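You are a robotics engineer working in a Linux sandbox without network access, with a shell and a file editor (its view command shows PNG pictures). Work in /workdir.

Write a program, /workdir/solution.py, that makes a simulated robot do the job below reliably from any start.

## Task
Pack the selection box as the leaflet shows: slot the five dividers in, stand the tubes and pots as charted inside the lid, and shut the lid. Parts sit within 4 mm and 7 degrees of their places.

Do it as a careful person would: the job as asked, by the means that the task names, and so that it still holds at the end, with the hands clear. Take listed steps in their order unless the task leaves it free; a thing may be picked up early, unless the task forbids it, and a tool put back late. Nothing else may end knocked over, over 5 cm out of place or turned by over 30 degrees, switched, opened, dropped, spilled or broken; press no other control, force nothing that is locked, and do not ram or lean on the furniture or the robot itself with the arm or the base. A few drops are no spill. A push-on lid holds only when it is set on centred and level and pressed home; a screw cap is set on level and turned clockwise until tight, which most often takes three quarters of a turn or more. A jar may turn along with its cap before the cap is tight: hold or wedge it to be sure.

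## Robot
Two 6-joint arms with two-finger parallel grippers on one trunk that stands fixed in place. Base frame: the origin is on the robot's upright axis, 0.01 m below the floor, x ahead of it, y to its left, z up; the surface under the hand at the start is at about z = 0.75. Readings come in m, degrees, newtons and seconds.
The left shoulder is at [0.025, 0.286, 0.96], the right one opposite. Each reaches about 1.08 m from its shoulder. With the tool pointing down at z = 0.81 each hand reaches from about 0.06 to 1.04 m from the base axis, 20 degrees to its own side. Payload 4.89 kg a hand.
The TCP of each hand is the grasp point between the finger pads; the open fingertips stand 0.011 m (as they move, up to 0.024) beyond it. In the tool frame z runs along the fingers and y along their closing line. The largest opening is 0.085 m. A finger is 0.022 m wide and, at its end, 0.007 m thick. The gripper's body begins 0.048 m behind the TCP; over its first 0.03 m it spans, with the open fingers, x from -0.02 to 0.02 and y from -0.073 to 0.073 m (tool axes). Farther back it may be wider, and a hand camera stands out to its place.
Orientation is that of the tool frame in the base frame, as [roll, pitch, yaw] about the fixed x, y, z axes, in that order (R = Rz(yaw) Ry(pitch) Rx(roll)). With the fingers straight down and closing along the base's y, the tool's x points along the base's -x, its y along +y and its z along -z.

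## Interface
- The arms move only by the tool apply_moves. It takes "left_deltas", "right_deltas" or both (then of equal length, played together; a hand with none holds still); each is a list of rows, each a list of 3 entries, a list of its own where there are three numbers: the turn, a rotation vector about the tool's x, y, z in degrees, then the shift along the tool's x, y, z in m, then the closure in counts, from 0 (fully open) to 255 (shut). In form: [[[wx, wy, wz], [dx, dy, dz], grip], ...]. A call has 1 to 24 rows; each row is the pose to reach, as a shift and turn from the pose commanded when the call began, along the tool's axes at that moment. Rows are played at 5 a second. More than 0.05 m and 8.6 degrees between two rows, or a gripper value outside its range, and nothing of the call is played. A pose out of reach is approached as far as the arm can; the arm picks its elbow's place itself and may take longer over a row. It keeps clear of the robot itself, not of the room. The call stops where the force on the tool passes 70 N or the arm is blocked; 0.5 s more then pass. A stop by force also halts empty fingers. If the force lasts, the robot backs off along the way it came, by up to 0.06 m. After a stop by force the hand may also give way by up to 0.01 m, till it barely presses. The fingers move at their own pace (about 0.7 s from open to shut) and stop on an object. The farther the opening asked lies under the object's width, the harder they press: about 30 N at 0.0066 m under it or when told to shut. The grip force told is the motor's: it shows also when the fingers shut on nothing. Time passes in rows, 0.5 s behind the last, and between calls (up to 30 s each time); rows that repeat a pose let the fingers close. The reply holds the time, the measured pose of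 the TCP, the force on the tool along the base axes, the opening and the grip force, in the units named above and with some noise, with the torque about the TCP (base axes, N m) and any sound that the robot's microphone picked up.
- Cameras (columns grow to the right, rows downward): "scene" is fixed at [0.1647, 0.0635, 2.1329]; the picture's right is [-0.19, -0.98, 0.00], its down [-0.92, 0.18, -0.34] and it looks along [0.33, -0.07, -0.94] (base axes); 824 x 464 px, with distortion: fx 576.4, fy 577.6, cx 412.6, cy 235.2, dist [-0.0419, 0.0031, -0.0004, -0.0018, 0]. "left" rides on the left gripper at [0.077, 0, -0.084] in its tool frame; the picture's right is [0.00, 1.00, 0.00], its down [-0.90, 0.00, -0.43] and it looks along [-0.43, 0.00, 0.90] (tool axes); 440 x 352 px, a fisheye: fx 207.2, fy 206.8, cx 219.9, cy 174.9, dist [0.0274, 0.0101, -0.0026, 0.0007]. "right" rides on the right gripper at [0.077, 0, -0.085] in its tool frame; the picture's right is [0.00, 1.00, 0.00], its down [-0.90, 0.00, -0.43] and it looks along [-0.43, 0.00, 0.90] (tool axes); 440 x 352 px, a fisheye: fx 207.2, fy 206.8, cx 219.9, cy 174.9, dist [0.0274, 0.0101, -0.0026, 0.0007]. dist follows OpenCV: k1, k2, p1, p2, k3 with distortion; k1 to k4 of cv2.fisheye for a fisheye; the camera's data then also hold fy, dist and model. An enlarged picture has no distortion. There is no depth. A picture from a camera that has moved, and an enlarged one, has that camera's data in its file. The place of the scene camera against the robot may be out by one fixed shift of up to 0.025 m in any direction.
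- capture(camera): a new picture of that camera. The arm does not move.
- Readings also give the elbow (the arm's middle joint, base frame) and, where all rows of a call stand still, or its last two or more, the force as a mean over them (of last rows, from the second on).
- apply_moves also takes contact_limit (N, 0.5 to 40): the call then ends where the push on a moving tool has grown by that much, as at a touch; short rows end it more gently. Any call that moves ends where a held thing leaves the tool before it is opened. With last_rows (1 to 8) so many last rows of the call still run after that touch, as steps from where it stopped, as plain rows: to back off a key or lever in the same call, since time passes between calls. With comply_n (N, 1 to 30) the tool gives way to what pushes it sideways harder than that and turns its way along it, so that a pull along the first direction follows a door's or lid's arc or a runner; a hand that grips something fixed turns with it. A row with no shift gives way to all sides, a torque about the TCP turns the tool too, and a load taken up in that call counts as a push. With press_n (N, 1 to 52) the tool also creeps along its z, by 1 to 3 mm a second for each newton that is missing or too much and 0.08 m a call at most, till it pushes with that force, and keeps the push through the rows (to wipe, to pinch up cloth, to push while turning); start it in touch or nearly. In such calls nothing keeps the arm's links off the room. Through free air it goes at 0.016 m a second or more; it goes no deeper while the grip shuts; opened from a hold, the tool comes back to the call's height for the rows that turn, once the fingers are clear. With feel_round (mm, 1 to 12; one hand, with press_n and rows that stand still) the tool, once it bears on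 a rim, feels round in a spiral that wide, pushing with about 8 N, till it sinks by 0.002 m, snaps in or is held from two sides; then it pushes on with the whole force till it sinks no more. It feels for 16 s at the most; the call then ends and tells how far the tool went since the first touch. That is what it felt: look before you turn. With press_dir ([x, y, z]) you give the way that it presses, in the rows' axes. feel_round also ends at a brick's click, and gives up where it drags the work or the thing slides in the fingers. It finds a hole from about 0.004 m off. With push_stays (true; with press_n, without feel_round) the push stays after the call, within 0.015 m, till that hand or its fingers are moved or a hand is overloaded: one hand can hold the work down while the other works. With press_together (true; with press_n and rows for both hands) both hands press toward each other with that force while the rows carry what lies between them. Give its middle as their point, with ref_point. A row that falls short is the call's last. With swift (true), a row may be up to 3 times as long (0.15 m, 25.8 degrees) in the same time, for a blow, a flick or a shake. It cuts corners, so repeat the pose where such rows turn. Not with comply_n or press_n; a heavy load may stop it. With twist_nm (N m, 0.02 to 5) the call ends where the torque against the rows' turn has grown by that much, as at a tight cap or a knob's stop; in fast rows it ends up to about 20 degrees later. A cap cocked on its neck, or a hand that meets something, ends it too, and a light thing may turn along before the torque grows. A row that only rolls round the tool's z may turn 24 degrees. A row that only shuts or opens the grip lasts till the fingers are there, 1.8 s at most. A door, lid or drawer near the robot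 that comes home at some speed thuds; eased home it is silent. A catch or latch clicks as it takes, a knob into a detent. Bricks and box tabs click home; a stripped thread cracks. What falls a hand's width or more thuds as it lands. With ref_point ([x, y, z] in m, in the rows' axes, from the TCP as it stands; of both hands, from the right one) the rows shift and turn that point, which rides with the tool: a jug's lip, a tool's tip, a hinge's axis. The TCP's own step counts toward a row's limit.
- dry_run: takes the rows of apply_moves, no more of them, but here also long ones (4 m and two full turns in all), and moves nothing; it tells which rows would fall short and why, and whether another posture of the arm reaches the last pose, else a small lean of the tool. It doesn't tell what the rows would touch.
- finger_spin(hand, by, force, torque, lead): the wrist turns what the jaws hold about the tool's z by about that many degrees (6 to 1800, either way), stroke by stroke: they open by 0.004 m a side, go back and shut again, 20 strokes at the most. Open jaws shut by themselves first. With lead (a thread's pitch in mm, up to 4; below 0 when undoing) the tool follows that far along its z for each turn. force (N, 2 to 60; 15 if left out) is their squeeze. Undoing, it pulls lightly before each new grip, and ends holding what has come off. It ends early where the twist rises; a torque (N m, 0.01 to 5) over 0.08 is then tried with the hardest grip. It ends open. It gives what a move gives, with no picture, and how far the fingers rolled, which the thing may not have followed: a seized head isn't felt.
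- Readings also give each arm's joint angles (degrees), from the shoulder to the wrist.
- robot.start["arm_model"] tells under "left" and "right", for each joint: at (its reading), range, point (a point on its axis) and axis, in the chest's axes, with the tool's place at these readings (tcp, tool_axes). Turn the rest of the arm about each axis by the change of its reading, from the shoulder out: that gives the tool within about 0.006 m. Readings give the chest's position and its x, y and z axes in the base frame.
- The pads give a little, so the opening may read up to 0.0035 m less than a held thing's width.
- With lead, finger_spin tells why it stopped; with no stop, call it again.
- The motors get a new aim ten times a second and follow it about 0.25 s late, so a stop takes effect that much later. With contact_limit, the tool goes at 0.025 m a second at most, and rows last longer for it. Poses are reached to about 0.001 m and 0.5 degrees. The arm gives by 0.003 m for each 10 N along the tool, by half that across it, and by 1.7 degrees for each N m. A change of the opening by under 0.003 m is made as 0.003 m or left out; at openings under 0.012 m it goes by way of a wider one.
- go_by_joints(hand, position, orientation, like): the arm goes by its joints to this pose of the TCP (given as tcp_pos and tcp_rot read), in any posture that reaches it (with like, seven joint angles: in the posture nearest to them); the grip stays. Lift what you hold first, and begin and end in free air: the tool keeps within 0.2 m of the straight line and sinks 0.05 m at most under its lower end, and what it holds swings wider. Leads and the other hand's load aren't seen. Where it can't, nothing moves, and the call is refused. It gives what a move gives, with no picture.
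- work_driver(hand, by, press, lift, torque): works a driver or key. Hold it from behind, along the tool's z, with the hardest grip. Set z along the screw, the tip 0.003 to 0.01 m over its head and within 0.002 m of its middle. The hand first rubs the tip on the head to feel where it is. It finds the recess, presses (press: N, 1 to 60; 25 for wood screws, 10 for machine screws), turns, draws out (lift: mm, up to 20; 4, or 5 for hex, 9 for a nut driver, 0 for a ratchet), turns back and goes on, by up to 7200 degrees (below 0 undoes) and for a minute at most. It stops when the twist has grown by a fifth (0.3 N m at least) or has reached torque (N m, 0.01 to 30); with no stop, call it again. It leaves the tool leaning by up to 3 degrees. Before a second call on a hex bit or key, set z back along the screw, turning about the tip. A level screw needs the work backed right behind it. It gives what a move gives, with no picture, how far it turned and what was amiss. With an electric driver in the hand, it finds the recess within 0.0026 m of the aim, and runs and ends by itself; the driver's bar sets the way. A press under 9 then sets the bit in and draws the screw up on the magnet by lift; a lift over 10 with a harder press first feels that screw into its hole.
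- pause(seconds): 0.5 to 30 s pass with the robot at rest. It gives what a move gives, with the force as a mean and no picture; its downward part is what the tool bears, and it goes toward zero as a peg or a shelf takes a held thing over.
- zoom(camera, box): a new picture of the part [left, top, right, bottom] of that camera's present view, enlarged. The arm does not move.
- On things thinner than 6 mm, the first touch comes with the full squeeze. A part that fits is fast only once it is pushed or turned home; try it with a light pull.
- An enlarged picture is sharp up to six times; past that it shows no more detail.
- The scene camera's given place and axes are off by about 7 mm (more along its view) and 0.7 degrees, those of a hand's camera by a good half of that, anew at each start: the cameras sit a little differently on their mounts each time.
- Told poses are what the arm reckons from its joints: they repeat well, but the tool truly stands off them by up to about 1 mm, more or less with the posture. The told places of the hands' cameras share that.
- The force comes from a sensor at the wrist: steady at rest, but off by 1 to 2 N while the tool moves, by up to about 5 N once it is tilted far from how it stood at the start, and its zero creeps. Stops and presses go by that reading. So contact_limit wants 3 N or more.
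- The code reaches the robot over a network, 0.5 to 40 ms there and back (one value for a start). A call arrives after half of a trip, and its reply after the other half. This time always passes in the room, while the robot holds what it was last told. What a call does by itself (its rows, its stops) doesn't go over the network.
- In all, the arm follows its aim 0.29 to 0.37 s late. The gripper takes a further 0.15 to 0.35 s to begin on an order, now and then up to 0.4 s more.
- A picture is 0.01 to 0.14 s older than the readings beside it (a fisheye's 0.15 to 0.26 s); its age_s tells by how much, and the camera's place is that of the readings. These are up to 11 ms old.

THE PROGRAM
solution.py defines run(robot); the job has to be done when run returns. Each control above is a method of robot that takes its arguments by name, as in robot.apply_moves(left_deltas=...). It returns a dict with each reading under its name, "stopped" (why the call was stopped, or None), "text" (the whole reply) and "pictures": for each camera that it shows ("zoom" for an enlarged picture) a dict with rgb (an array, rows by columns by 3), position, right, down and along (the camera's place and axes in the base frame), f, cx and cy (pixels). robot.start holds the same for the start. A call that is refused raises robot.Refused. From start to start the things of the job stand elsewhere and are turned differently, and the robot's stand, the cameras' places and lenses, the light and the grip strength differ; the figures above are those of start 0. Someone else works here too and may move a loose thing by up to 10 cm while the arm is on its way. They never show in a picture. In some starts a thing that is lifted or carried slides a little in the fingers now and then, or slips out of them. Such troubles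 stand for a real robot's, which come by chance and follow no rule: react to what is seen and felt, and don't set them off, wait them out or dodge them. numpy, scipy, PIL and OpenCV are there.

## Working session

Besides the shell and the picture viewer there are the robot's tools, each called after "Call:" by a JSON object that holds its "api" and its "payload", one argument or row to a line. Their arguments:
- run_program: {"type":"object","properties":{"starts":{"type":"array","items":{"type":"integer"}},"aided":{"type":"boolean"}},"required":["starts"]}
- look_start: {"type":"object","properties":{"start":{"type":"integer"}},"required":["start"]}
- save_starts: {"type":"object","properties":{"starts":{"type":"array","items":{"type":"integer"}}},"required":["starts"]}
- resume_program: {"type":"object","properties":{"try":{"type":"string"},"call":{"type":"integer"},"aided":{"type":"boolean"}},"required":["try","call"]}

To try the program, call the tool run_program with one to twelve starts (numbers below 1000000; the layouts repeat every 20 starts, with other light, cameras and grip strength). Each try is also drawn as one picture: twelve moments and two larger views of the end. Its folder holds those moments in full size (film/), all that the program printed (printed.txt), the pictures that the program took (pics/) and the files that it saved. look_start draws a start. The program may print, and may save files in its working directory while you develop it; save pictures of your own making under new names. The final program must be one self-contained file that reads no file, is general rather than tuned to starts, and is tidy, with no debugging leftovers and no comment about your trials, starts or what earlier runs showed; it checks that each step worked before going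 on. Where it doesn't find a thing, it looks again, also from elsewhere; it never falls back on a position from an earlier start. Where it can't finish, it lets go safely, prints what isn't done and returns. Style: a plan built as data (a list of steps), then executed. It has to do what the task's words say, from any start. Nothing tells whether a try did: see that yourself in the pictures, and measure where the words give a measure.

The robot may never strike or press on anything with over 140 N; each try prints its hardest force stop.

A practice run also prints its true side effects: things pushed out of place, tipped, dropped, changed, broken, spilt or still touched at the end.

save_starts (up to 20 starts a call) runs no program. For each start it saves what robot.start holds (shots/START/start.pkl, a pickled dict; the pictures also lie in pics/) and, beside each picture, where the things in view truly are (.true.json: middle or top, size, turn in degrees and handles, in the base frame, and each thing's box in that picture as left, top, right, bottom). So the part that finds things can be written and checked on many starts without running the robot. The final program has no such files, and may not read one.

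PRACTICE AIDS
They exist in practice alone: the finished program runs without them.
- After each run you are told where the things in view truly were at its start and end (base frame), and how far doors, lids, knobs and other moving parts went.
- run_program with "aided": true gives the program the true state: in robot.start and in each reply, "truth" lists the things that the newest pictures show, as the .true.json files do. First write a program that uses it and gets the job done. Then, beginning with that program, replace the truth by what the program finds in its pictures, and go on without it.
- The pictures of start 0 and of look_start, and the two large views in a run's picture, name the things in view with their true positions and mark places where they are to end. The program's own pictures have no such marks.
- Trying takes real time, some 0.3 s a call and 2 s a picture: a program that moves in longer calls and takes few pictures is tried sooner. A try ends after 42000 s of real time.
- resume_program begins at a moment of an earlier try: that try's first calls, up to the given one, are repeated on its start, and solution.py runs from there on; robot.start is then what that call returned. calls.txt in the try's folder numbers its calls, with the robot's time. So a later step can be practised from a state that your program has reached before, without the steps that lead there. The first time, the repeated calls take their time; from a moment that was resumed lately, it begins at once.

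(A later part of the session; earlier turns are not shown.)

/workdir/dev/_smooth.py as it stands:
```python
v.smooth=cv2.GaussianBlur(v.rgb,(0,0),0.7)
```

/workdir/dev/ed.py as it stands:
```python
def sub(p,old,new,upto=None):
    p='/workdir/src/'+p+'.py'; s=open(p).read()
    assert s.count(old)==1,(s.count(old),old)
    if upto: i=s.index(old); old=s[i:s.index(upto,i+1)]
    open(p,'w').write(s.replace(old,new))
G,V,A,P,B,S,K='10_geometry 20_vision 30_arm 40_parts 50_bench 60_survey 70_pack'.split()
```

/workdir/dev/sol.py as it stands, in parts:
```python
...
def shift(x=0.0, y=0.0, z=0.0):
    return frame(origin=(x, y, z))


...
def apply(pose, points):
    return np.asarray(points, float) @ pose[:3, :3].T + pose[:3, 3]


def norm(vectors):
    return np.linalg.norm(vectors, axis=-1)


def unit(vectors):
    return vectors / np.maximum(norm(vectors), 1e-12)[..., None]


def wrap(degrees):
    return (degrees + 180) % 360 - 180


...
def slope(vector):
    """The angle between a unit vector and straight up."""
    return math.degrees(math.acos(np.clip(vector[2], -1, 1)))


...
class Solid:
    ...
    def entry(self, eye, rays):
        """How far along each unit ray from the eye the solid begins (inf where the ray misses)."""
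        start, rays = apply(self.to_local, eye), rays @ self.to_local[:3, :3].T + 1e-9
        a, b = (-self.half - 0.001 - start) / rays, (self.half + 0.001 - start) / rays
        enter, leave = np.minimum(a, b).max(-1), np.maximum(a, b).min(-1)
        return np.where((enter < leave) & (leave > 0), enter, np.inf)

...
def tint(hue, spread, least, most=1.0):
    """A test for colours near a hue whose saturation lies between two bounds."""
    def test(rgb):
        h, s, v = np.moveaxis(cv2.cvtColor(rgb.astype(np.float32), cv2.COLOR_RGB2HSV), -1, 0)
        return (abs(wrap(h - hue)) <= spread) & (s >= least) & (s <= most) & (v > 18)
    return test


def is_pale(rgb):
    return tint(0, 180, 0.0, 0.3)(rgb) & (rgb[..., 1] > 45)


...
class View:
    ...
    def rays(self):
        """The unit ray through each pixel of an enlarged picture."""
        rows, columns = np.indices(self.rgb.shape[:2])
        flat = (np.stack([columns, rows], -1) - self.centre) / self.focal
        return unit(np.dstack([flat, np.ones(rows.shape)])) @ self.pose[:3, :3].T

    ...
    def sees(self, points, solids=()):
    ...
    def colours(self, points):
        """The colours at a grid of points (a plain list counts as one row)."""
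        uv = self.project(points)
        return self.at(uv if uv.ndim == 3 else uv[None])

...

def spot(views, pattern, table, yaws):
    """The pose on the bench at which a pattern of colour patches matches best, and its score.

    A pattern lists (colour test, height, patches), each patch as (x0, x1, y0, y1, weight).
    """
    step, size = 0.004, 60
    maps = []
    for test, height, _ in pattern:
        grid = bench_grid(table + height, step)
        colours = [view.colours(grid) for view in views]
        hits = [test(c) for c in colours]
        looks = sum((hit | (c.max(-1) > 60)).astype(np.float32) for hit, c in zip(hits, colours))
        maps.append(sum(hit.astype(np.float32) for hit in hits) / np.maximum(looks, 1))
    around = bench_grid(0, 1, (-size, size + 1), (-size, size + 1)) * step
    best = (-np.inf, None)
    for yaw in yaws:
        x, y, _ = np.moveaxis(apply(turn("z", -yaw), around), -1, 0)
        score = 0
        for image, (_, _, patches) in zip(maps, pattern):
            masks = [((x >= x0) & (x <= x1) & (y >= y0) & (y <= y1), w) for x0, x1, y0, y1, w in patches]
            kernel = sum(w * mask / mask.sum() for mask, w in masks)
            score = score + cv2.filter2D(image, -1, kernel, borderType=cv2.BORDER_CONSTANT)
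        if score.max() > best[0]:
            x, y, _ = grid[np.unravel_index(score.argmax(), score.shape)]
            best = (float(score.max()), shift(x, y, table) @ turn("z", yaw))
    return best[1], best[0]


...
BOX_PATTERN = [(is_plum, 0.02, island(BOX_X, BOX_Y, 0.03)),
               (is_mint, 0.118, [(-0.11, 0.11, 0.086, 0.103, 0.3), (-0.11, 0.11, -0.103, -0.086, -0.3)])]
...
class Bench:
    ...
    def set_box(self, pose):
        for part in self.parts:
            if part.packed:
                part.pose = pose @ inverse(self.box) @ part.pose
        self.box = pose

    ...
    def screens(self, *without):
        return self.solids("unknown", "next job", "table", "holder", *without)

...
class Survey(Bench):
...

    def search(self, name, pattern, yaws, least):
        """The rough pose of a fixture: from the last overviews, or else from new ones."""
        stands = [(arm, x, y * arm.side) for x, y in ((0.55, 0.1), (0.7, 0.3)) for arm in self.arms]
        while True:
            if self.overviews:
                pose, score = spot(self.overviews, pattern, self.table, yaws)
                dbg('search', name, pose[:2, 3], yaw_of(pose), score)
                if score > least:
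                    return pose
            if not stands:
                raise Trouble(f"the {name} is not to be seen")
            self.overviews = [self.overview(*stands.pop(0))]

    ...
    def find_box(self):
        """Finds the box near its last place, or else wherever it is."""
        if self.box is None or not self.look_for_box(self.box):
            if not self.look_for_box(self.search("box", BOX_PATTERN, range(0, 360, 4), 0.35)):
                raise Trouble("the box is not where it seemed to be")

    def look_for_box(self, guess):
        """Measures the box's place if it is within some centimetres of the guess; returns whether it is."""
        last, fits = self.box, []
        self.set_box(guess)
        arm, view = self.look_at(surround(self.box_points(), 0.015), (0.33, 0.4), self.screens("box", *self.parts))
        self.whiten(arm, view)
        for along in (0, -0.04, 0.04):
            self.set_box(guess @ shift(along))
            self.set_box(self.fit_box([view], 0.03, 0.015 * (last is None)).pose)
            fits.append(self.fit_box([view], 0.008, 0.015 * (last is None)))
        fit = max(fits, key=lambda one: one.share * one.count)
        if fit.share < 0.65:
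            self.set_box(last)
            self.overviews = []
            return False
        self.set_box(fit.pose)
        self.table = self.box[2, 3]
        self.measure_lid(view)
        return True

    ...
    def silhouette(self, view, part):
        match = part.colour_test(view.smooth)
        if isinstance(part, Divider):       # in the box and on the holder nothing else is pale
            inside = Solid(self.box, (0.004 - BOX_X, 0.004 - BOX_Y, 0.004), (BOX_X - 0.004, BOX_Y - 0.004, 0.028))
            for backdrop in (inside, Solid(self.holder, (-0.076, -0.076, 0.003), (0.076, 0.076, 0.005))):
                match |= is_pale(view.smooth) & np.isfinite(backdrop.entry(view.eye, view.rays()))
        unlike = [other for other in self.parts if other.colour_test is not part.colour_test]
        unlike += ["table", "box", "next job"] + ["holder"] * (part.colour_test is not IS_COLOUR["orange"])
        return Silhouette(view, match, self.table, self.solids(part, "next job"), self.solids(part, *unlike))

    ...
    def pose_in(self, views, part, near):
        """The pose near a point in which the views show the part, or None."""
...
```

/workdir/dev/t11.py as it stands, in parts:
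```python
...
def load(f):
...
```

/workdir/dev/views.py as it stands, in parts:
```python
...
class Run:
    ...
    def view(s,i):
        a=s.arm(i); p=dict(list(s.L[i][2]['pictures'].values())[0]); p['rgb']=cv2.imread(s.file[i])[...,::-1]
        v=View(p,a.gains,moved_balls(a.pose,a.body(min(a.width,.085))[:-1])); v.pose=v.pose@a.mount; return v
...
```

View /tmp/m.png

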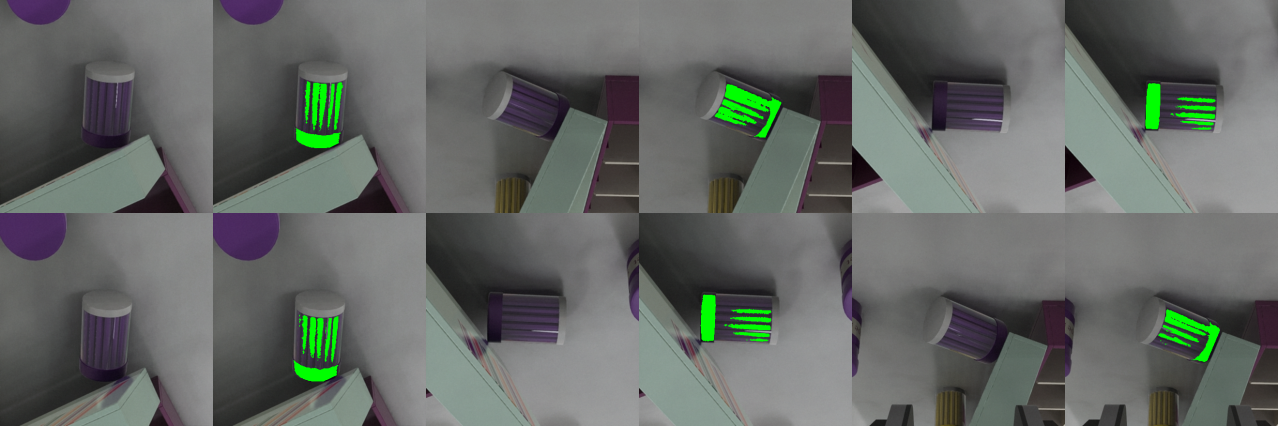

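```bash
cd /workdir && cat dev/t11.py | head -30; cat dev/sol.py; ls runs/*/locate*.pkl | wc -l; python3 - <<'E'
import sys; sys.path[:0]=['dev','.']
from t11 import *
p,V,part,D=load('runs/041_start199/locate240.pkl')
o=[]
for v in V:
    h,s,val=np.moveaxis(cv2.cvtColor(v.smooth,cv2.COLOR_RGB2HSV),-1,0)
    r=[]
    for t in (0.3,0.24,0.2,0.15):
        im=np.clip(v.rgb,0,255).astype(np.uint8); im[tint(274,22,t)(v.smooth)]=(0,255,0); r.append(cv2.resize(im,(300,300),interpolation=cv2.INTER_AREA))
    o.append(np.hstack(r))
cv2.imwrite('/tmp/m.png',np.vstack(o)[...,::-1])
E
```

```text
# re-runs pose_in on saved locate pickles
import sys,pickle,os,glob; sys.path[:0]=['dev','.']
from sol import *
import sol
class R: pass
def load(f):
    D=pickle.load(open(f,'rb')); r=R(); r.start=pickle.load(open('shots/0/start.pkl','rb')); p=Packer(r)
    p.box,p.holder,p.leaflet,p.table=D['box'],D['holder'],D['leaflet'],D['table']
    for x,q in zip(p.parts,D['poses']): x.pose=q
    V=[]
    for d in D['views']:
        v=View.__new__(View); v.__dict__.update(d); v.rgb=v.rgb.astype(np.float32); v.smooth=cv2.GaussianBlur(v.rgb,(0,0),.7); V.append(v)
    part=p.parts[D['part']]; w=part.name.split()
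    T=[t for ts in D['truth'] if ts for t in ts if w[0] in t['name'] and w[1] in t['name']]
    def true_off(part,pose):
        if not T: return None
        off=[(apply(inverse(pose),t['centre'])-(0,0,part.height/2))*1e3 for t in T]; k=int(np.argmin([norm(o) for o in off])); LAST[0]=pose
        return '%s tilt %s'%(np.round(off[k],1),T[k].get('tilt'))
    sol.true_off=true_off
    return p,V,part,D
LAST=[None]
def draw(V,part,pose,size=330):
    o=[]
    for v in V:
        im=np.clip(v.rgb,0,255).astype(np.uint8).copy()
        uv=v.project(apply(pose,part.shapes[0].corners)); c=(uv.min(0)+uv.max(0))/2; h=max(np.ptp(uv,axis=0).max()*.8,40)
        k=size/(2*h); M=np.array([[k,0,size/2-k*c[0]],[0,k,size/2-k*c[1]]]); im=cv2.warpAffine(im,M,(size,size),flags=cv2.INTER_CUBIC)
        for s in part.shapes:
            _,uv,_=v.outline(pose,s,[])
            for q in uv: cv2.circle(im,(q@M[:,:2].T+M[:,2]).round().astype(int).tolist(),0,(0,255,255),-1)
"""Packs the selection box: dividers in, tubes and pots as charted, lid shut.

Lengths are in metres and angles in degrees. Poses are 4 x 4 matrices in the base frame.
"""
import itertools
import math
from dataclasses import dataclass, replace
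from typing import Callable

import cv2
import numpy as np
from scipy.optimize import least_squares
from scipy.spatial.distance import cdist
from scipy.spatial.transform import Rotation

# The box's frame: origin under its middle, x along it, y toward the hinge.
BOX_X, BOX_Y, BOX_TOP, BOX_FLOOR, WALL = 0.1188, 0.0486, 0.0316, 0.004, 0.0028
PITCH, RIB = 0.0468, 0.005
LID_DEPTH, LID_OPEN = 0.0215, 112.5
# A divider's frame: origin in the middle of its lower edge, x along it, z up.
LONG_HALF, SHORT_HALF, DIVIDER_HEIGHT, CARD = 0.1153, 0.0451, 0.028, 0.0027
# The holder's frame: origin under its middle, y toward the long divider.
HOLDER_HALF, HOLDER_TOP, HOLDER_BLOCKS = 0.0798, 0.0076, (0.06, 0.028, 0.028, 0.028, 0.028)
LONG_SEAT, SHORT_SEAT_Y, SHORT_SEATS_X = 0.0615, -0.0304, (-0.0612, -0.0204, 0.0204, 0.0612)
# The leaflet's frame: origin in the middle of its foot, x toward its back.
LEAFLET_HALF, LEAFLET_LENGTH, LEAFLET_LEAN = 0.212, 0.307, 29.0
# The arms.
SHOULDER, UPPER_ARM, FOREARM = (0.06, 0.42, 0.96), 0.425, 0.392
WRIST_ASIDE, WRIST_LINK, TOOL_LENGTH, LINK_RADIUS = 0.134, 0.1, 0.242, 0.052
MAX_SPAN, MAX_ROLL, FULL_OPEN = 0.8125, 170.0, 0.085
NOMINAL_TABLE = 0.745
CLUTTER_RIGHT, CLUTTER_LEFT = 0.1, 0.025    # the heights of other jobs' things: machine parts, and cloth
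TRAVEL_HEIGHTS = (0.11, 0.13, 0.16, 0.19, 0.22, 0.26, 0.31, 0.36)
WORK_X, WORK_Y = (0.3, 1.25), (-0.65, 0.75)
UP = np.array([0.0, 0.0, 1.0])


class Trouble(Exception):
    """A step did not go as it should."""


# ---------------------------------------------------------------- geometry

def frame(rotation=np.eye(3), origin=(0, 0, 0)):
    pose = np.eye(4)
    pose[:3, :3], pose[:3, 3] = rotation, origin
    return pose


def shift(x=0.0, y=0.0, z=0.0):
    return frame(origin=(x, y, z))


def turn(axis, degrees):
    i, j = {"x": (1, 2), "y": (2, 0), "z": (0, 1)}[axis]
    c, s = math.cos(math.radians(degrees)), math.sin(math.radians(degrees))
    pose = np.eye(4)
    pose[i, i], pose[i, j], pose[j, i], pose[j, j] = c, -s, s, c
    return pose


def nudge(six):
    """The pose of a shift and a rotation vector."""
    return frame(cv2.Rodrigues(np.radians(six[3:]))[0], six[:3])


def inverse(pose):
    return frame(pose[:3, :3].T, -pose[:3, :3].T @ pose[:3, 3])


def apply(pose, points):
    return np.asarray(points, float) @ pose[:3, :3].T + pose[:3, 3]


def norm(vectors):
    return np.linalg.norm(vectors, axis=-1)


def unit(vectors):
    return vectors / np.maximum(norm(vectors), 1e-12)[..., None]


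def wrap(degrees):
    return (degrees + 180) % 360 - 180


def yaw_of(pose):
    return math.degrees(math.atan2(pose[1, 0], pose[0, 0]))


def distance(a, b):
    return float(norm(a[:3, 3] - b[:3, 3]))


def angle(a, b):
    return math.degrees(math.acos(np.clip((np.sum(a[:3, :3] * b[:3, :3]) - 1) / 2, -1, 1)))


def slope(vector):
    """The angle between a unit vector and straight up."""
    return math.degrees(math.acos(np.clip(vector[2], -1, 1)))


def pointing(heading, tilt=0.0):
    """Fingers down, the camera looking toward the heading; a tilt swings the fingers that way."""
    return turn("z", heading) @ turn("y", 180 - tilt)


def lattice(xs, ys, zs):
    return np.array(list(itertools.product(xs, ys, zs)), float)


def circle(radius, z, count=48):
    t = np.linspace(0, 2 * math.pi, count, endpoint=False)
    return np.c_[radius * np.cos(t), radius * np.sin(t), np.full(count, z)]


def balls(points, radius):
    return np.c_[points, np.full(len(points), radius)]


def moved_balls(pose, some):
    return np.c_[apply(pose, some[:, :3]), some[:, 3]]


class Solid:
    """A cuboid between two corners, its upright edges rounded: an obstacle to hands and sight."""

    def __init__(self, pose, low, high, rounding=0.0):
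        low, high = np.array(low, float), np.array(high, float)
        self.to_local = inverse(pose @ shift(*(low + high) / 2))
        self.half, self.rounding = abs(high - low) / 2, rounding

    def gap(self, points):
        q = abs(apply(self.to_local, points)) - self.half
        x, y, z = q[..., 0] + self.rounding, q[..., 1] + self.rounding, q[..., 2]
        side = np.hypot(np.maximum(x, 0), np.maximum(y, 0)) + np.minimum(np.maximum(x, y), 0)
        side -= self.rounding
        return np.hypot(np.maximum(side, 0), np.maximum(z, 0)) + np.minimum(np.maximum(side, z), 0)

    def entry(self, eye, rays):
        """How far along each unit ray from the eye the solid begins (inf where the ray misses)."""
        start, rays = apply(self.to_local, eye), rays @ self.to_local[:3, :3].T + 1e-9
        a, b = (-self.half - 0.001 - start) / rays, (self.half + 0.001 - start) / rays
        enter, leave = np.minimum(a, b).max(-1), np.maximum(a, b).min(-1)
        return np.where((enter < leave) & (leave > 0), enter, np.inf)

    def hides(self, eye, points):
        return self.entry(eye, unit(points - eye)) < norm(points - eye) - 0.004


class Cluster:
    """An obstacle made of balls."""

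    def __init__(self, some):
        self.balls = some

    def gap(self, points):
        gaps = cdist(points.reshape(-1, 3), self.balls[:, :3]) - self.balls[:, 3]
        return gaps.min(1).reshape(points.shape[:-1])


def least_gaps(poses, body, solids):
    """For each pose of a body of balls, its least gap to the solids."""
    poses = np.asarray(poses)
    centres = body[:, :3] @ np.swapaxes(poses[..., :3, :3], -1, -2) + poses[..., None, :3, 3]
    reach = (norm(body[:, :3]) + body[:, 3]).max() + 0.05
    gaps = np.full(poses.shape[:-2], 0.05)
    for solid in solids:
        near = solid.gap(poses[..., :3, 3]) < reach
        gaps[near] = np.minimum(gaps[near], (solid.gap(centres[near]) - body[:, 3]).min(-1))
    return gaps


# ---------------------------------------------------------------- vision

def tint(hue, spread, least, most=1.0):
    """A test for colours near a hue whose saturation lies between two bounds."""
    def test(rgb):
        h, s, v = np.moveaxis(cv2.cvtColor(rgb.astype(np.float32), cv2.COLOR_RGB2HSV), -1, 0)
        return (abs(wrap(h - hue)) <= spread) & (s >= least) & (s <= most) & (v > 18)
    return test


def is_pale(rgb):
    return tint(0, 180, 0.0, 0.3)(rgb) & (rgb[..., 1] > 45)


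is_plum = tint(323, 24, 0.2)
is_wood = tint(31, 13, 0.34, 0.8)
is_card = tint(43, 20, 0.06, 0.34)
is_mint = tint(135, 35, 0.08, 0.4)
IS_COLOUR = {"red": tint(0, 12, 0.36), "orange": tint(24, 12, 0.45), "yellow": tint(50, 12, 0.45),
             "green": tint(112, 22, 0.33), "purple": tint(274, 22, 0.3)}


@dataclass
class Shape:
    """A convex body that passes colour tests."""
    corners: np.ndarray
    tests: tuple
    blank: tuple = (0.0, 0.0)       # between these heights it shows no clean edge
    screen: Solid = None            # nor behind this solid, which is given in the body's frame


class View:
    """A white-balanced picture with its camera's pose and the balls of the hand in front of it."""

    def __init__(self, picture, gains, screen=np.zeros((0, 4))):
        self.rgb = (picture["rgb"] * gains).astype(np.float32)
        self.smooth = cv2.GaussianBlur(self.rgb, (0, 0), 0.7)
        axes = np.c_[picture["right"], picture["down"], picture["along"]]
        self.pose = frame(Rotation.from_matrix(axes).as_matrix(), picture["position"])
        self.screen = screen
        self.focal = np.array([picture["f"], picture.get("fy", picture["f"])])
        self.centre = np.array([picture["cx"], picture["cy"]])
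        self.model, self.dist = picture.get("model"), picture.get("dist")

    @property
    def eye(self):
        return self.pose[:3, 3]

    def whiten(self, points):
        """Rebalances the colours so that the points are grey; returns the gains used."""
        grey = self.colours(points)[0] + 1
        gains = np.median(grey.mean(1, keepdims=True) / grey, axis=0)
        self.rgb, self.smooth = self.rgb * gains, self.smooth * gains
        return gains

    def rays(self):
        """The unit ray through each pixel of an enlarged picture."""
        rows, columns = np.indices(self.rgb.shape[:2])
        flat = (np.stack([columns, rows], -1) - self.centre) / self.focal
        return unit(np.dstack([flat, np.ones(rows.shape)])) @ self.pose[:3, :3].T

    def pixels(self, local):
        """Where points given in the camera's frame fall in the picture."""
        if self.model == "fisheye":
            t = np.arctan2(norm(local[..., :2]), local[..., 2])
            bent = t * np.polyval([*self.dist[::-1], 1], t * t)
            return unit(local[..., :2]) * bent[..., None] * self.focal + self.centre
        flat = local[..., :2] / np.maximum(local[..., 2:], 1e-3)
        if self.model == "radial":
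            flat = flat * (1 + self.dist[0] * np.minimum(norm(flat), 1.5) ** 2)[..., None]
        return flat * self.focal + self.centre

    def project(self, points):
        return self.pixels(apply(inverse(self.pose), points))

    def frames(self, points):
        uv = self.project(points)
        return ((uv > 4) & (uv < np.array(self.rgb.shape[1::-1]) - 5)).all(-1)

    def sees(self, points, solids=()):
        points = np.asarray(points, float)
        seen = self.frames(points)
        for solid in solids:
            seen &= ~solid.hides(self.eye, points)
        rays, centres = points - self.eye, self.screen[:, :3] - self.eye
        along = np.clip(unit(rays) @ centres.T, 0, norm(rays)[:, None])
        off = norm(centres) ** 2 - 2 * along * (unit(rays) @ centres.T) + along ** 2
        return seen & (off > (self.screen[:, 3] + 0.0015) ** 2).all(1)

    def at(self, uv, image=None):
        uv = np.clip(uv, -1e4, 1e4).astype(np.float32)
        return cv2.remap(self.smooth if image is None else image, uv[..., 0], uv[..., 1],
                         cv2.INTER_LINEAR)

    def colours(self, points):
        """The colours at a grid of points (a plain list counts as one row)."""
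        uv = self.project(points)
        return self.at(uv if uv.ndim == 3 else uv[None])

    def edges(self, uv, normals, tests, reach):
        """How far along each normal the colour last passes one of the tests, and where it does so."""
        steps = np.arange(-reach - 6.0, reach + 7)
        line = uv[:, None] + steps[:, None] * normals[:, None]
        aside = (normals[:, ::-1] * [1, -1])[:, None]
        sharp, soft = (sum(self.at(line + k * aside, image) for k in (-1.5, 0, 1.5)) / 3
                       for image in (self.rgb, self.smooth))
        behind, ranks = np.array([[1, 1, 1, 0, 0, 0, 0, 0, 0]]) / 3, []
        for member in (test(soft).astype(np.float32) for test in tests):
            other = (1 - member) * (soft.max(-1) > 10)
            ends = np.minimum(cv2.filter2D(member, -1, behind), cv2.filter2D(other, -1, behind[:, ::-1]))
            beyond = np.clip(np.cumsum(member[:, ::-1], 1)[:, ::-1] - 2, 0, 2)
            ranks.append((ends > 0.9) + 0.1 * (cv2.filter2D(member, -1, np.array([[1.0, 0, -1]])) - beyond))
        rank = np.max([rank - 0.15 * k for k, rank in enumerate(ranks)], 0) - 0.1 * abs(steps) / reach
        rows, best = np.arange(len(uv)), rank[:, 6:-6].argmax(1) + 6
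        change = norm(np.diff(sharp, axis=1) * [0.55, 0.75, 0.35])
        near = best[:, None] + np.arange(-2, 2)
        peak = near[rows, change[rows[:, None], near].argmax(1)]
        a, b, c = (np.log(change[rows, peak + k] + 2) for k in (-1, 0, 1))
        fine = np.clip(0.5 * (a - c) / np.minimum(a - 2 * b + c, -1e-3), -1, 1)
        return steps[peak] + 0.5 + fine, rank[rows, best] > 0.5

    def outline(self, pose, shape, solids):
        """Visible points of a shape's outline (in its own frame), their pixels and normals."""
        local = apply(inverse(self.pose) @ pose, shape.corners)
        flat = local[:, :2] / np.maximum(local[:, 2:], 1e-3)
        hull = cv2.convexHull((flat * 1000).astype(np.float32), returnPoints=False)[:, 0]
        ring = shape.corners[np.r_[hull, hull[0]]]
        lengths = norm(np.diff(flat[np.r_[hull, hull[0]]], axis=0))
        run = np.r_[0, np.cumsum(np.maximum(lengths, np.minimum(8 * lengths, lengths.mean() / 2)))]
        marks = (np.arange(160) + 0.5) * run[-1] / 160
        points, ahead = (np.array([np.interp(marks + d, run, axis) for axis in ring.T]).T
                         for d in (0, 1e-5))
        seen = self.sees(apply(pose, points), solids)
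        seen &= (points[:, 2] <= shape.blank[0]) | (points[:, 2] >= shape.blank[1])
        if shape.screen:
            seen &= ~shape.screen.hides(apply(inverse(pose), self.eye), points)
        uv = self.project(apply(pose, points))
        normals = unit(self.project(apply(pose, ahead)) - uv)[:, ::-1] * [1, -1]
        return points[seen], uv[seen], normals[seen]


def white_gains(rgb):
    """Gains that turn the grey bench and walls neutral."""
    pixels = cv2.blur(rgb, (5, 5)).astype(np.float32)
    gains = np.ones(3)
    for most in (0.2, 0.1):
        grey = pixels[tint(0, 180, 0, most)(pixels * gains) & (pixels[..., 1] > 75)]
        if len(grey):
            gains = np.median(grey.mean(1, keepdims=True) / grey, axis=0)
    return gains


@dataclass
class Fit:
    pose: np.ndarray
    share: float        # the part of the visible outline on which the picture has an edge
< truncated lines 361-1806 >
...one for one in meetings if one[1] is not None), (None, None))
        if final is None:
            return False
        dbg('HANDOVER', giver.name, pose[:3, 3], final.tool[:3, 3])
        self.go(giver, pose @ giver.grasp.tool)
        taker.opening = final.openings[0]
        way = self.way_to(taker, pose @ final.tool @ shift(z=-0.06))
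        if not way:
            return False
        taker.move(*way)
        view = taker.picture(surround(apply(pose, part.balls[:, :3]), 0.025))
        view.screen = np.vstack([view.screen, moved_balls(giver.pose, giver.body(giver.width))])
        self.check_hold(giver, [view])
        grip = giver.load_pose @ final.tool
        if taker.feel(grip, 5, 0.005) or not taker.seize(part, final):
            taker.grip(final.openings[0])
            taker.move(grip @ shift(z=-0.06), stride=0.015)
            raise Trouble(f"the {part.name} could not be handed over")
        giver.let_go()
        giver.move(giver.aim @ shift(z=-0.06), stride=0.015)
        return True

    def lower(self, arm, low, limits=(6,)):
        """Lowers the load till it bears, harder while it is far up; returns how far over 'low' it is."""
        if not arm.feel(shift(z=0.04) @ low, 6):
            arm.settle()
        for limit in limits:
            arm.feel(shift(z=-0.003) @ low, limit)
            dbg('seat', (arm.pose[:3, 3] - low[:3, 3]) * 1e3, arm.width)
            if arm.pose[2, 3] - low[2, 3] < 0.017:
                break
        return arm.pose[2, 3] - low[2, 3]

    def leave(self, arm, stand, pose):
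        part = arm.load
        arm.let_go()
        part.pose = pose
        if part.fallen:     # it may topple or roll
            part.lose(pose)
        arm.move(shift(*stand.lift) @ arm.aim, stride=0.015)

    def put_aside(self, arm):
        """Sets the load down on a bare spot of the bench."""
        ways = (self.best_way_down(arm, rests) for rests in self.rests(arm.load, arm.load_pose[:3, 3]))
        stand, pose = next(filter(None, ways), (None, None))
        if stand is None:
            raise Trouble(f"there is no room to set the {arm.load.name} down")
        dbg('ASIDE', arm.load.name, pose[:3, 3], slope(pose[:3, 2]), slope(-stand.low(pose)[:3, 2]))
        self.go(arm, stand.high(pose))
        pose = stand.low(pose) @ inverse(arm.grasp.tool)
        self.check_hold(arm)
        if self.lower(arm, pose @ arm.grasp.tool) > 0.012:
            arm.move(shift(z=0.05) @ arm.aim, stride=0.015)
            self.scan(self.look_at(surround([pose[:3, 3]], 0.06), (0.3, 0.38))[1])
            raise Trouble("something stands on the spot that seemed bare")
        self.leave(arm, stand, pose)

    def put_in(self, arm, stand):
        """Lowers the load into its place in the box and lets go of it."""
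        part = arm.load
        self.go(arm, stand.high(self.box @ part.place))
        place = stand.low(part.place) @ inverse(arm.grasp.tool)
        self.track_box(arm.picture(apply(self.box, BOX_SHAPE.corners)))
        self.come_near(arm, stand.high(self.box @ part.place))
        self.check_hold(arm)
        divider = isinstance(part, Divider)
        for offset in (0, 0.002, -0.002) if divider else (0,):
            low = self.box @ place @ shift(offset) @ arm.grasp.tool
            if self.lower(arm, low, (6, 10, 14) if divider else (6,)) < (0.02 if divider else 0.009):
                break
            arm.move(shift(z=0.05) @ low, stride=0.015)
        else:
            self.find_box()
            raise Trouble(f"the {part.name} does not go down into its place")
        self.leave(arm, stand, self.box @ part.place)
        self.verify([part], arm.picture(apply(self.box, BOX_SHAPE.corners)), 0.004 if divider else 0.0027)
        if divider and part.packed:
            self.come_near(arm, stand.high(self.box @ part.place))
            home = self.press_home(arm, part)
            view = arm.picture(apply(self.box, BOX_SHAPE.corners))
            self.track_box(view)
            if not (home and self.in_slot(view, part)):
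                part.lose(part.pose)
        dbg('PLACED', part.name, true_off(part, self.box @ part.place), part.packed)

    def press_home(self, arm, divider):
        """Presses lightly on a divider's middle; returns whether its top is as low as it should be.

        One finger of the open hand does it: shut pads may catch the card's edge between them.
        """
        start = arm.aim
        _, closing, along = start[:3, :3].T
        aside = math.copysign(arm.width / 2 + 0.0035, -closing @ self.box[:3, 1])
        top = apply(self.box @ divider.place, (0, 0, divider.height + 0.011 * norm(along[:2])))
        low = frame(start[:3, :3], top) @ shift(0, aside, -fingertip(arm.width))
        lid = [self.lid_solid(self.lid_angle)]
        if self.clearance(arm, [low, shift(z=0.025) @ low], arm.body(), lid).min() < 0.002:
            low = shift(z=low[2, 3] - start[2, 3]) @ start @ shift(y=aside)
        arm.move(shift(z=0.025) @ low, stride=0.015)
        arm.feel(shift(z=-0.002) @ low, 8)
        height = arm.pose[2, 3] - low[2, 3]
        dbg('pressed', height * 1e3, arm.width)
        arm.move(shift(z=0.025) @ low, start, stride=0.015)
        return height < 0.003

    def in_slot(self, view, divider):
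        """Whether the divider's pale top edge shows where it belongs, as far as the view can tell."""
        place = self.box @ divider.place
        top = lattice(np.linspace(0.004 - divider.half, divider.half - 0.004, 40), [0], [divider.height])
        top = top[view.sees(apply(place, top), self.screens("box", *self.dividers))]
        lines = [apply(place @ shift(y=y), top) for y in np.linspace(-0.002, 0.002, 5)]
        dbg('in_slot', len(top), len(top) and is_pale(view.colours(lines)).mean(1).max())
        return len(top) < 5 or is_pale(view.colours(lines)).mean(1).max() > 0.5

    def verify(self, parts, view, tolerance):
        """Decides from a view of the box which of the parts are in their places."""
        for part in parts:
            part.pose, part.packed = self.box @ part.place, True
        self.track_box(view)
        for part in parts:
            if self.refit(view, part, 0.005):
                part.packed = distance(part.pose, self.box @ part.place) < tolerance
            else:
                part.lose(part.pose)

    def pack(self, part):
        """Brings the part to its place, by way of the other hand or the bench where it has to."""
        for _ in range(6):
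            if part.packed:
                return
            arm = self.holding(part) or self.take(part)
            way = self.best_way_down(arm, [self.box @ part.place])
            if way:
                self.put_in(arm, way[0])
            elif not (isinstance(part, Divider) and self.hand_over(arm)):
                self.put_aside(arm)
        if not part.packed:
            raise Trouble(f"the {part.name} does not come to stand in its place")

    def slot_divider(self, half, place):
        """Puts a divider of that half length in the place: the one in hand or in the way, else one that stands."""
        if not any(one.packed and one.place is place for one in self.dividers):
            loose = [one for one in self.dividers if one.half == half and not one.packed]
            for one in loose:
                if one.pose is None:
                    self.find([one], one.last_seen, 0.06)
            divider = min(loose, key=lambda one: (not self.holding(one),
                                                  not self.over_box((one.pose @ one.middle)[:3, 3]), one.fallen))
            divider.place = place
            self.pack(divider)

    def fill_cell(self, row, column):
        sweet = self.sweets[self.chart[row, column]]
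        sweet.place = shift(column * PITCH, row * PITCH / 2, BOX_FLOOR)
        self.pack(sweet)

    def inspect(self):
        """Looks over the packed box and puts right any part that is out of its place."""
        for part in self.parts:
            self.pack(part)
        _, view = self.look_at(self.box_points(), (0.26, 0.32), self.screens("box", *self.parts))
        self.verify(self.sweets.values(), view, 0.0027)
        dbg('INSPECT', [None if s.pose is None else round(distance(s.pose, self.box @ s.place) * 1e3, 1) for s in self.sweets.values()])
        for divider in [one for one in self.dividers if not self.in_slot(view, one)]:
            divider.lose(divider.pose)
            self.pack(divider)
        for sweet in self.sweets.values():
            if not sweet.packed:
                cap = apply(self.box @ sweet.place, circle(sweet.radius, sweet.height))
                arm, _ = self.look_at(cap, (0.22, 0.28))
                self.verify([sweet], arm.picture(apply(self.box, BOX_SHAPE.corners)), 0.003)
                self.pack(sweet)

    def lid_way(self, arm, x, hand):
        """Poses of the shut fingers, turned like the hand, that follow the lid's back as it shuts."""
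        body, way = arm.body(0.0), []
        for opened in np.linspace(self.lid_angle + 12, 0, 13):
            tips = apply(self.lid(opened), lattice([x], [-0.076], LID_DEPTH + np.arange(0, 0.05, 0.001)))
            poses = np.array([frame(hand[:3, :3], tip) for tip in tips]) @ shift(z=-fingertip(0.0))
            free = self.clearance(arm, poses, body, [self.lid_solid(opened)]) > -0.0005
            if not free.any():
                return None
            way.append(poses[free.argmax()])
        way = [shift(z=0.05) @ way[0]] + way + [shift(z=0.06) @ way[-1]]
        room = self.clearance(arm, way, body, self.solids("lid", "box", *self.parts)).min()
        spans, headings, _ = arm.posture(way)
        return way if room > 0.012 and spans.max() < MAX_SPAN - 0.004 and np.ptp(headings) < 90 else None

    def shut_lid(self):
        """Pushes the lid over from behind and presses it till its catch holds it."""
        def awkwardness(choice):
            arm, x, heading, tilt = choice
            return (abs(tilt) / 10 + 20 * abs(x) + (heading % 180 != 90) + distance(arm.aim, self.box)
                    + abs(wrap(yaw_of(self.box) + heading)) / 300)
        if any(part.pose is None or self.holding(part) or distance(part.pose, self.box @ part.place) > 0.008
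               for part in self.parts):
            raise Trouble("not everything is in the box")
        choices = list(itertools.product(self.arms, (0, -0.05, 0.05), range(0, 360, 45), (0, 15, -15, 30, -30, 40)))
        for force in (8, 20, 40):
            self.look_for_box(self.box)
            ways = ((arm, self.lid_way(arm, x, self.box @ pointing(heading, tilt)))
                    for arm, x, heading, tilt in sorted(choices, key=awkwardness))
            arm, way = next((one for one in ways if one[1]), (None, None))
            if arm is None:
                raise Trouble("no hand can get behind the lid")
            rows = [row for a, b in zip(way, way[1:-1]) for row in arm.leg(a, b, 0.01)]
            arm.opening = 0.0
            self.go(arm, way[0])
            arm.settle()
            arm.play(rows + [shift(z=-0.0005 * force) @ rows[-1]], contact_limit=force)
            dbg('lid end', (arm.pose[:3, 3] - rows[-1][:3, 3]) * 1e3)
            arm.move(shift(z=0.06) @ arm.aim)
            if self.lid_is_shut():
                self.lid_angle = 0.0
                return
        raise Trouble("the lid does not stay shut")

    def lid_is_shut(self):
        """Whether the lid's walls are seen to sit on the box at the front."""
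        wall = lattice(np.linspace(-0.11, 0.11, 23), [-BOX_Y], [BOX_TOP + 0.004])
        ends = lattice((-BOX_X, BOX_X), np.linspace(-0.04, -0.01, 10), [BOX_TOP + 0.004])
        points, shut = apply(self.box, np.vstack([wall, ends])), [self.lid_solid(0.0)]
        _, view = self.look_at(points, (0.26, 0.32), shut, slant=45)
        seen = points[view.sees(points, shut)]
        dbg('lid shut?', len(seen), len(seen) and is_mint(view.colours(seen + 0.006 * UP)).mean())
        return len(seen) > 0 and is_mint(view.colours(seen + 0.006 * UP)).mean() > 0.6

    def unload(self):
        for arm in self.arms:
            if arm.load:
                self.put_aside(arm)

    def clear_hands(self):
        """Parks both arms; a load that found no better spot is first set down where it is."""
        for arm in self.arms:
            if arm.load:
                start = arm.aim
                arm.feel(shift(z=self.table - start[2, 3]) @ start, 4, 0.005)
                arm.let_go()
                arm.move(start, stride=0.015)
        for arm in self.arms:
            self.park(arm)


# ---------------------------------------------------------------- the plan

@dataclass
class Step:
    name: str
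    action: Callable
    arguments: tuple = ()
    attempts: int = 10
    vital: bool = True      # whether the later steps depend on it


def make_plan(packer):
    plan = [Step("find the leaflet", packer.find_leaflet),
            Step("find the box", packer.find_box),
            Step("calibrate the right camera", packer.calibrate, (packer.arms[1],)),
            Step("calibrate the left camera", packer.calibrate, (packer.arms[0],)),
            Step("find the dividers", packer.find_holder),
            Step("read the chart in the lid", packer.read_chart),
            Step("find the tubes and pots", packer.find_sweets),
            Step("slot in the long divider", packer.slot_divider, (LONG_HALF, shift(z=BOX_FLOOR)))]
    plan += [Step(f"slot in short divider {k + 1}", packer.slot_divider,
                  (SHORT_HALF, shift((k - 1.5) * PITCH, 0, BOX_FLOOR) @ turn("z", 90))) for k in range(4)]
    plan += [Step(f"fill cell {column + 3} of the {name} row", packer.fill_cell, (row, column))
             for row, name in ((1, "back"), (-1, "front")) for column in range(-2, 3)]
    return plan + [Step("check the packing", packer.inspect, attempts=2, vital=False),
                   Step("shut the lid", packer.shut_lid, attempts=2)]


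def attempt(step, refusal):
    """Carries a step out, again if it goes wrong; returns whether it worked."""
    for _ in range(step.attempts):
        try:
            step.action(*step.arguments)
            return True
        except (Trouble, refusal) as trouble:
            print(f"{step.name}: {trouble}")
            dbg('FAIL', step.name, trouble)
    return False


def run(robot):
    packer = Packer(robot)
    plan, undone = make_plan(packer), []
    for step in plan:
        if any(failed.vital for failed in undone) or not attempt(step, robot.Refused):
            undone.append(step)
    for step in (Step("set down what is held", packer.unload), Step("clear the hands", packer.clear_hands)):
        attempt(step, robot.Refused)
    print("Not done: " + "; ".join(step.name for step in undone) if undone else "The box is packed and shut.")

def true_off(*a): return None
def dbg(*a):
    with np.printoptions(precision=4, suppress=True, linewidth=200): print(*[("%.4g" % x) if isinstance(x, float) else x for x in a])
174
```

View /tmp/m.png

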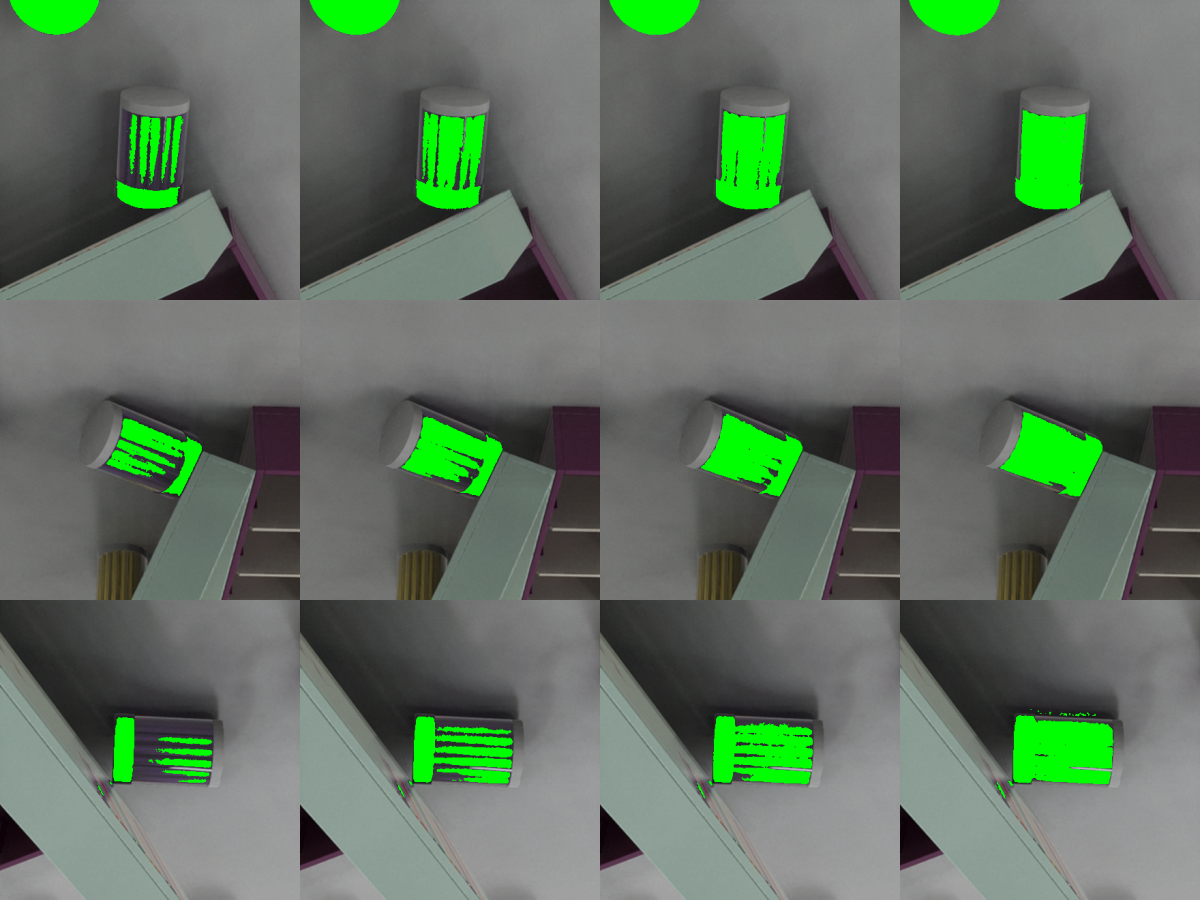

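```bash
cd /workdir && cat > dev/t16.py <<'E'
# saturation of tube bodies at the located poses
import sys; sys.path[:0]=['dev','.']
from t11 import *
sol.dbg=lambda *a:None
H={'red':(0,12),'orange':(24,12),'yellow':(50,12),'green':(112,22),'purple':(274,22)}
rows=[]
for f in sorted(glob.glob('runs/*/locate*.pkl')):
    try: p,V,part,D=load(f)
    except Exception as e: continue
    if 'tube' not in part.name or ('041_start199' in f and '240' not in f): continue
    c=part.name.split()[0]
    if c=='purple':
        t=tint(274,22,0.2)
        for x in p.parts:
            if x.name.startswith('purple'): x.colour_test=t
    pose=p.pose_in(V,part,D['near'])
    if pose is None: rows.append((c,f[5:],'None')); continue
    S=[]
    for v in V:
        sk=part.skin[:64]; pts=apply(pose,sk[:,:3]); n=unit(sk[:,3:]@pose[:3,:3].T)
        ok=((n*unit(v.eye-pts)).sum(1)>0.5)&v.sees(pts,p.screens(part))
        if ok.sum()>3: S.append(cv2.cvtColor(v.colours(pts[ok]).astype(np.float32),cv2.COLOR_RGB2HSV)[0])
    if S:
        S=np.vstack(S); rows.append((c,f[5:],'tilt %3d S %s H %s'%(slope(pose[:3,2]),np.percentile(S[:,1],(10,30,50)).round(2),np.percentile(wrap(S[:,0]-H[c][0]),(10,50,90)).round())))
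for r in sorted(rows): print(r[0][:3],r[1].replace('start','').replace('/locate',' ').replace('.pkl',''),r[2])
E
python3 dev/t16.py 2>&1 | grep -v None | cut -c1-90
```

```text
gre 013_119 187 tilt  89 S [0.27 0.33 0.36] H [-4. -1.  2.]
gre 013_119 248 tilt  89 S [0.3  0.32 0.35] H [-5. -1.  3.]
gre 013_119 309 tilt  89 S [0.24 0.32 0.34] H [-3.  0.  4.]
gre 016_3 226 tilt  57 S [0.39 0.41 0.44] H [-7. -3. -0.]
ora 015_9 413 tilt  46 S [0.46 0.55 0.58] H [-7. -5. -3.]
ora 034_210 272 tilt 179 S [0.56 0.59 0.61] H [-4. -3. -1.]
ora 034_210 300 tilt 179 S [0.54 0.56 0.58] H [-5. -3. -2.]
ora 034_210 330 tilt  89 S [0.47 0.51 0.53] H [-6. -4. -2.]
ora 034_210 365 tilt  88 S [0.59 0.62 0.64] H [-3. -2. -0.]
ora 036_210 129 tilt  87 S [0.53 0.6  0.63] H [-4. -3. -1.]
ora 036_210 97 tilt 180 S [0.54 0.59 0.62] H [-5. -3. -2.]
ora 037_210 30 tilt 179 S [0.54 0.61 0.62] H [-5. -2. -1.]
ora 037_210 62 tilt  90 S [0.59 0.62 0.64] H [-4. -3. -2.]
ora 037_210 90 tilt  89 S [0.56 0.58 0.61] H [-5. -3. -2.]
ora 041_181 351 tilt  88 S [0.56 0.59 0.62] H [-6. -5. -4.]
ora 041_216 281 tilt  86 S [0.45 0.57 0.6 ] H [-5. -3. -2.]
pur 015_9 276 tilt  90 S [0.29 0.31 0.34] H [-8. -3. -1.]
pur 015_9 291 tilt  91 S [0.29 0.31 0.33] H [-8. -4. -2.]
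pur 015_9 306 tilt  90 S [0.28 0.3  0.33] H [-9. -4. -2.]
pur 015_9 321 tilt  90 S [0.27 0.31 0.33] H [-9. -4. -1.]
pur 015_9 336 tilt  90 S [0.27 0.29 0.31] H [-15.  -6.  -3.]
pur 016_1 291 tilt  89 S [0.28 0.31 0.34] H [-3. -0.  2.]
pur 016_3 274 tilt  90 S [0.39 0.42 0.43] H [-3.  0.  2.]
pur 039_160 547 tilt  90 S [0.31 0.39 0.41] H [-2.  1.  4.]
pur 039_160 565 tilt  91 S [0.37 0.4  0.41] H [-0.  2.  5.]
pur 039_160 583 tilt  91 S [0.37 0.39 0.41] H [1. 2. 5.]
pur 039_160 601 tilt  91 S [0.37 0.39 0.4 ] H [-1.  1.  3.]
pur 040_160 122 tilt  86 S [0.25 0.31 0.38] H [-4.  0.  3.]
pur 040_160 141 tilt  90 S [0.25 0.32 0.36] H [-4. -0.  2.]
pur 040_160 15 tilt  88 S [0.29 0.31 0.33] H [-2.  0.  5.]
pur 040_160 161 tilt  90 S [0.36 0.38 0.42] H [-0.  1.  2.]
pur 040_160 33 tilt  90 S [0.24 0.28 0.38] H [-3.  1.  3.]
pur 040_160 52 tilt  90 S [0.2  0.28 0.32] H [-5. -0.  3.]
pur 040_160 70 tilt  89 S [0.19 0.26 0.32] H [-4.  1.  4.]
pur 040_160 94 tilt  89 S [0.26 0.28 0.31] H [-4. -0.  3.]
pur 041_187 84 tilt   0 S [0.32 0.34 0.37] H [2. 3. 6.]
pur 041_199 240 tilt  89 S [0.26 0.3  0.32] H [-3. -0.  2.]
red 016_1 349 tilt 178 S [0.42 0.47 0.5 ] H [-8.  2.  8.]
red 016_1 419 tilt 176 S [0.32 0.38 0.51] H [4. 5. 7.]
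red 016_1 477 tilt 179 S [0.39 0.51 0.53] H [-7.  4.  8.]
red 016_3 334 tilt  91 S [0.42 0.46 0.48] H [-4. -2.  1.]
red 019_1 154 tilt 175 S [0.3  0.45 0.51] H [-1.  3.  6.]
red 019_1 40 tilt 179 S [0.27 0.39 0.51] H [-7.  2.  6.]
yel 013_111 287 tilt 180 S [0.55 0.6  0.63] H [-3. -2. -1.]
yel 013_111 335 tilt 179 S [0.49 0.54 0.56] H [-6. -4. -2.]
yel 016_3 420 tilt  87 S [0.52 0.57 0.59] H [-4. -3. -1.]
```

```bash
cd /workdir && python3 - <<'E'
import sys; sys.path.insert(0,'dev')
from ed import *
sub(V,'''"purple": tint(274, 22, 0.3)}
''','''"purple": tint(274, 22, 0.3)}
# A tube's clear wall washes out the colour of the darker straws.
IS_FADED = {"green tube": tint(112, 12, 0.22), "purple tube": tint(274, 20, 0.2)}
''')
sub(V,'''def spot(views, pattern, table, yaws):
    """The pose on the bench at which a pattern of colour patches matches best, and its score.

    A pattern lists (colour test, height, patches), each patch as (x0, x1, y0, y1, weight).
''','''def spot(views, pattern, table, yaws, last=None):
    """The pose on the bench at which a pattern of colour patches matches best, and its score.

    A pattern lists (colour test, height, patches), each patch as (x0, x1, y0, y1, weight). The
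    distance from the last known pose, if there is one, counts against a match.
''')
sub(V,'''        score = 0
        for image''','''        score = 0 if last is None else -norm((grid - last[:3, 3])[..., :2])
        for image''')
sub(S,'''    def search(self, name, pattern, yaws, least):''','''    def search(self, name, pattern, yaws, least, last=None):''')
sub(S,'''spot(self.overviews, pattern, self.table, yaws)''','''spot(self.overviews, pattern, self.table, yaws, last)''')
sub(S,'''            if not self.look_for_box(self.search("box", BOX_PATTERN, range(0, 360, 4), 0.35)):''',
'''            least = 0.35 if self.box is None else 0.1       # a filled box shows less of its colour
            if not self.look_for_box(self.search("box", BOX_PATTERN, range(0, 360, 4), least, self.box)):''')
sub(S,'''        for along in (0, -0.04, 0.04):
            self.set_box(guess @ shift(along))''','''        for offset in ((0, 0), (-0.04, 0), (0.04, 0), (0, -0.04)):
            self.set_box(guess @ shift(*offset))''')
sub(S,'''                match |= is_pale(view.smooth) & np.isfinite(backdrop.entry(view.eye, view.rays()))
''','''                match |= is_pale(view.smooth) & np.isfinite(backdrop.entry(view.eye, view.rays()))
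        elif part.name in IS_FADED:
            match |= IS_FADED[part.name](view.smooth)
''')
E
./build.sh; cat build.sh | head -20; python3 dev/t13.py 'runs/041_start199/locate[24]*.pkl' 'runs/013_start119/locate*.pkl' 'runs/016_start3/locate226.pkl' 'runs/040_start160/locate*.pkl' 'runs/015_start9/locate2*.pkl' 'runs/016_start1/locate291.pkl' 'runs/041_start187/locate84.pkl' | sed 's/|.*=>/=>/' | cut -c1-120
```

```text
#!/bin/bash
cd /workdir
if [ "$1" = final ]; then cat src/*.py | grep -v '^ *dbg(' > solution.py
else cat src/*.py $1 dev/rec.py > solution.py; fi
cat src/*.py > dev/sol.py; echo '
def true_off(*a): return None
def dbg(*a):
    with np.printoptions(precision=4, suppress=True, linewidth=200): print(*[("%.4g" % x) if isinstance(x, float) else x for x in a])' >> dev/sol.py
python3 -m py_compile solution.py
013_119/187 green tube 811 88 [-1.6 -0.6  0. ] t89 => 88.0 [-0.5  1.6  0. ] t89
013_119/248 green tube 825 88.2 [-0.6 -1.3 -0.2] t89 => 88.2 [-0.4  1.4 -0.2] t89
013_119/309 green tube 819 88.3 [-1.  -1.1  0.1] t89 => 88.3 [-0.5  1.4  0.1] t89
015_9/276 purple tube 715 91.2 [-0.5 -1.1  0.7] t89 => 91.2 [-1.   0.7  0.7] t89
015_9/291 purple tube 713 90.9 [-0.6 -1.1  0.6] t89 => 90.9 [-1.   0.6  0.6] t89
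016_1/291 purple tube 893 89.9 [ 0.4 -1.9  0.4] t89 => 89.9 [-1.4 -1.3  0.4] t89
016_3/226 green tube 931 59 [-0.1 -0.4 -0.9] t57 => 59.0 [-0.4  0.1 -0.9] t57
040_160/122 purple tube 814 88.2 [1.  0.8 0.7] t89 => 88.2 [ 0.4 -1.2  0.7] t89
040_160/141 purple tube 877 90.7 [-1.2 -0.4 -0. ] t89 => 90.7 [-0.1  1.3 -0. ] t89
040_160/15 purple tube 789 88.1 [0.4 0.2 1.8] t89 => 88.1 [-0.2 -0.4  1.8] t89
040_160/161 purple tube 734 91.1 [ 0.9 -0.5  0.9] t89 => 91.1 [-0.4 -0.9  0.9] t89
040_160/33 purple tube 646 90.1 [0.8 0.1 1.6] t89 => 90.1 [-0.3 -0.8  1.6] t89
040_160/52 purple tube 665 90.7 [ 0.4 -1.3  1.5] t89 => 90.7 [-0.8 -1.1  1.5] t89
040_160/70 purple tube 658 90.1 [ 0.7 -1.3  1.3] t89 => 90.1 [-0.7 -1.3  1.3] t89
040_160/94 purple tube 821 90.1 [ 0.4 -1.4  1.3] t89 => 90.1 [-0.9 -1.1  1.3] t89
041_187/84 purple tube 674 2.83 [0.7 0.2 0.5] t0 => 0.0 [ 0.  -1.2 -0.2] t0
041_199/240 purple tube 743 88.9 [ 0.1 -0.4  1.2] t89 => 88.9 [-0.3  0.2  1.2] t89
041_199/299 purple tube 728 88.8 [-0.1 -0.3  0.9] t89 => 88.8 [-0.2  0.2  0.9] t89
041_199/415 purple tube 687 90.2 [0.7 0.2 1.2] t89 => 90.2 [-0.7 -0.1  1.2] t89
041_199/463 purple tube 733 88.6 [-0.1 -0.5  0.9] t89 => 88.6 [-0.4  0.3  0.9] t89
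```

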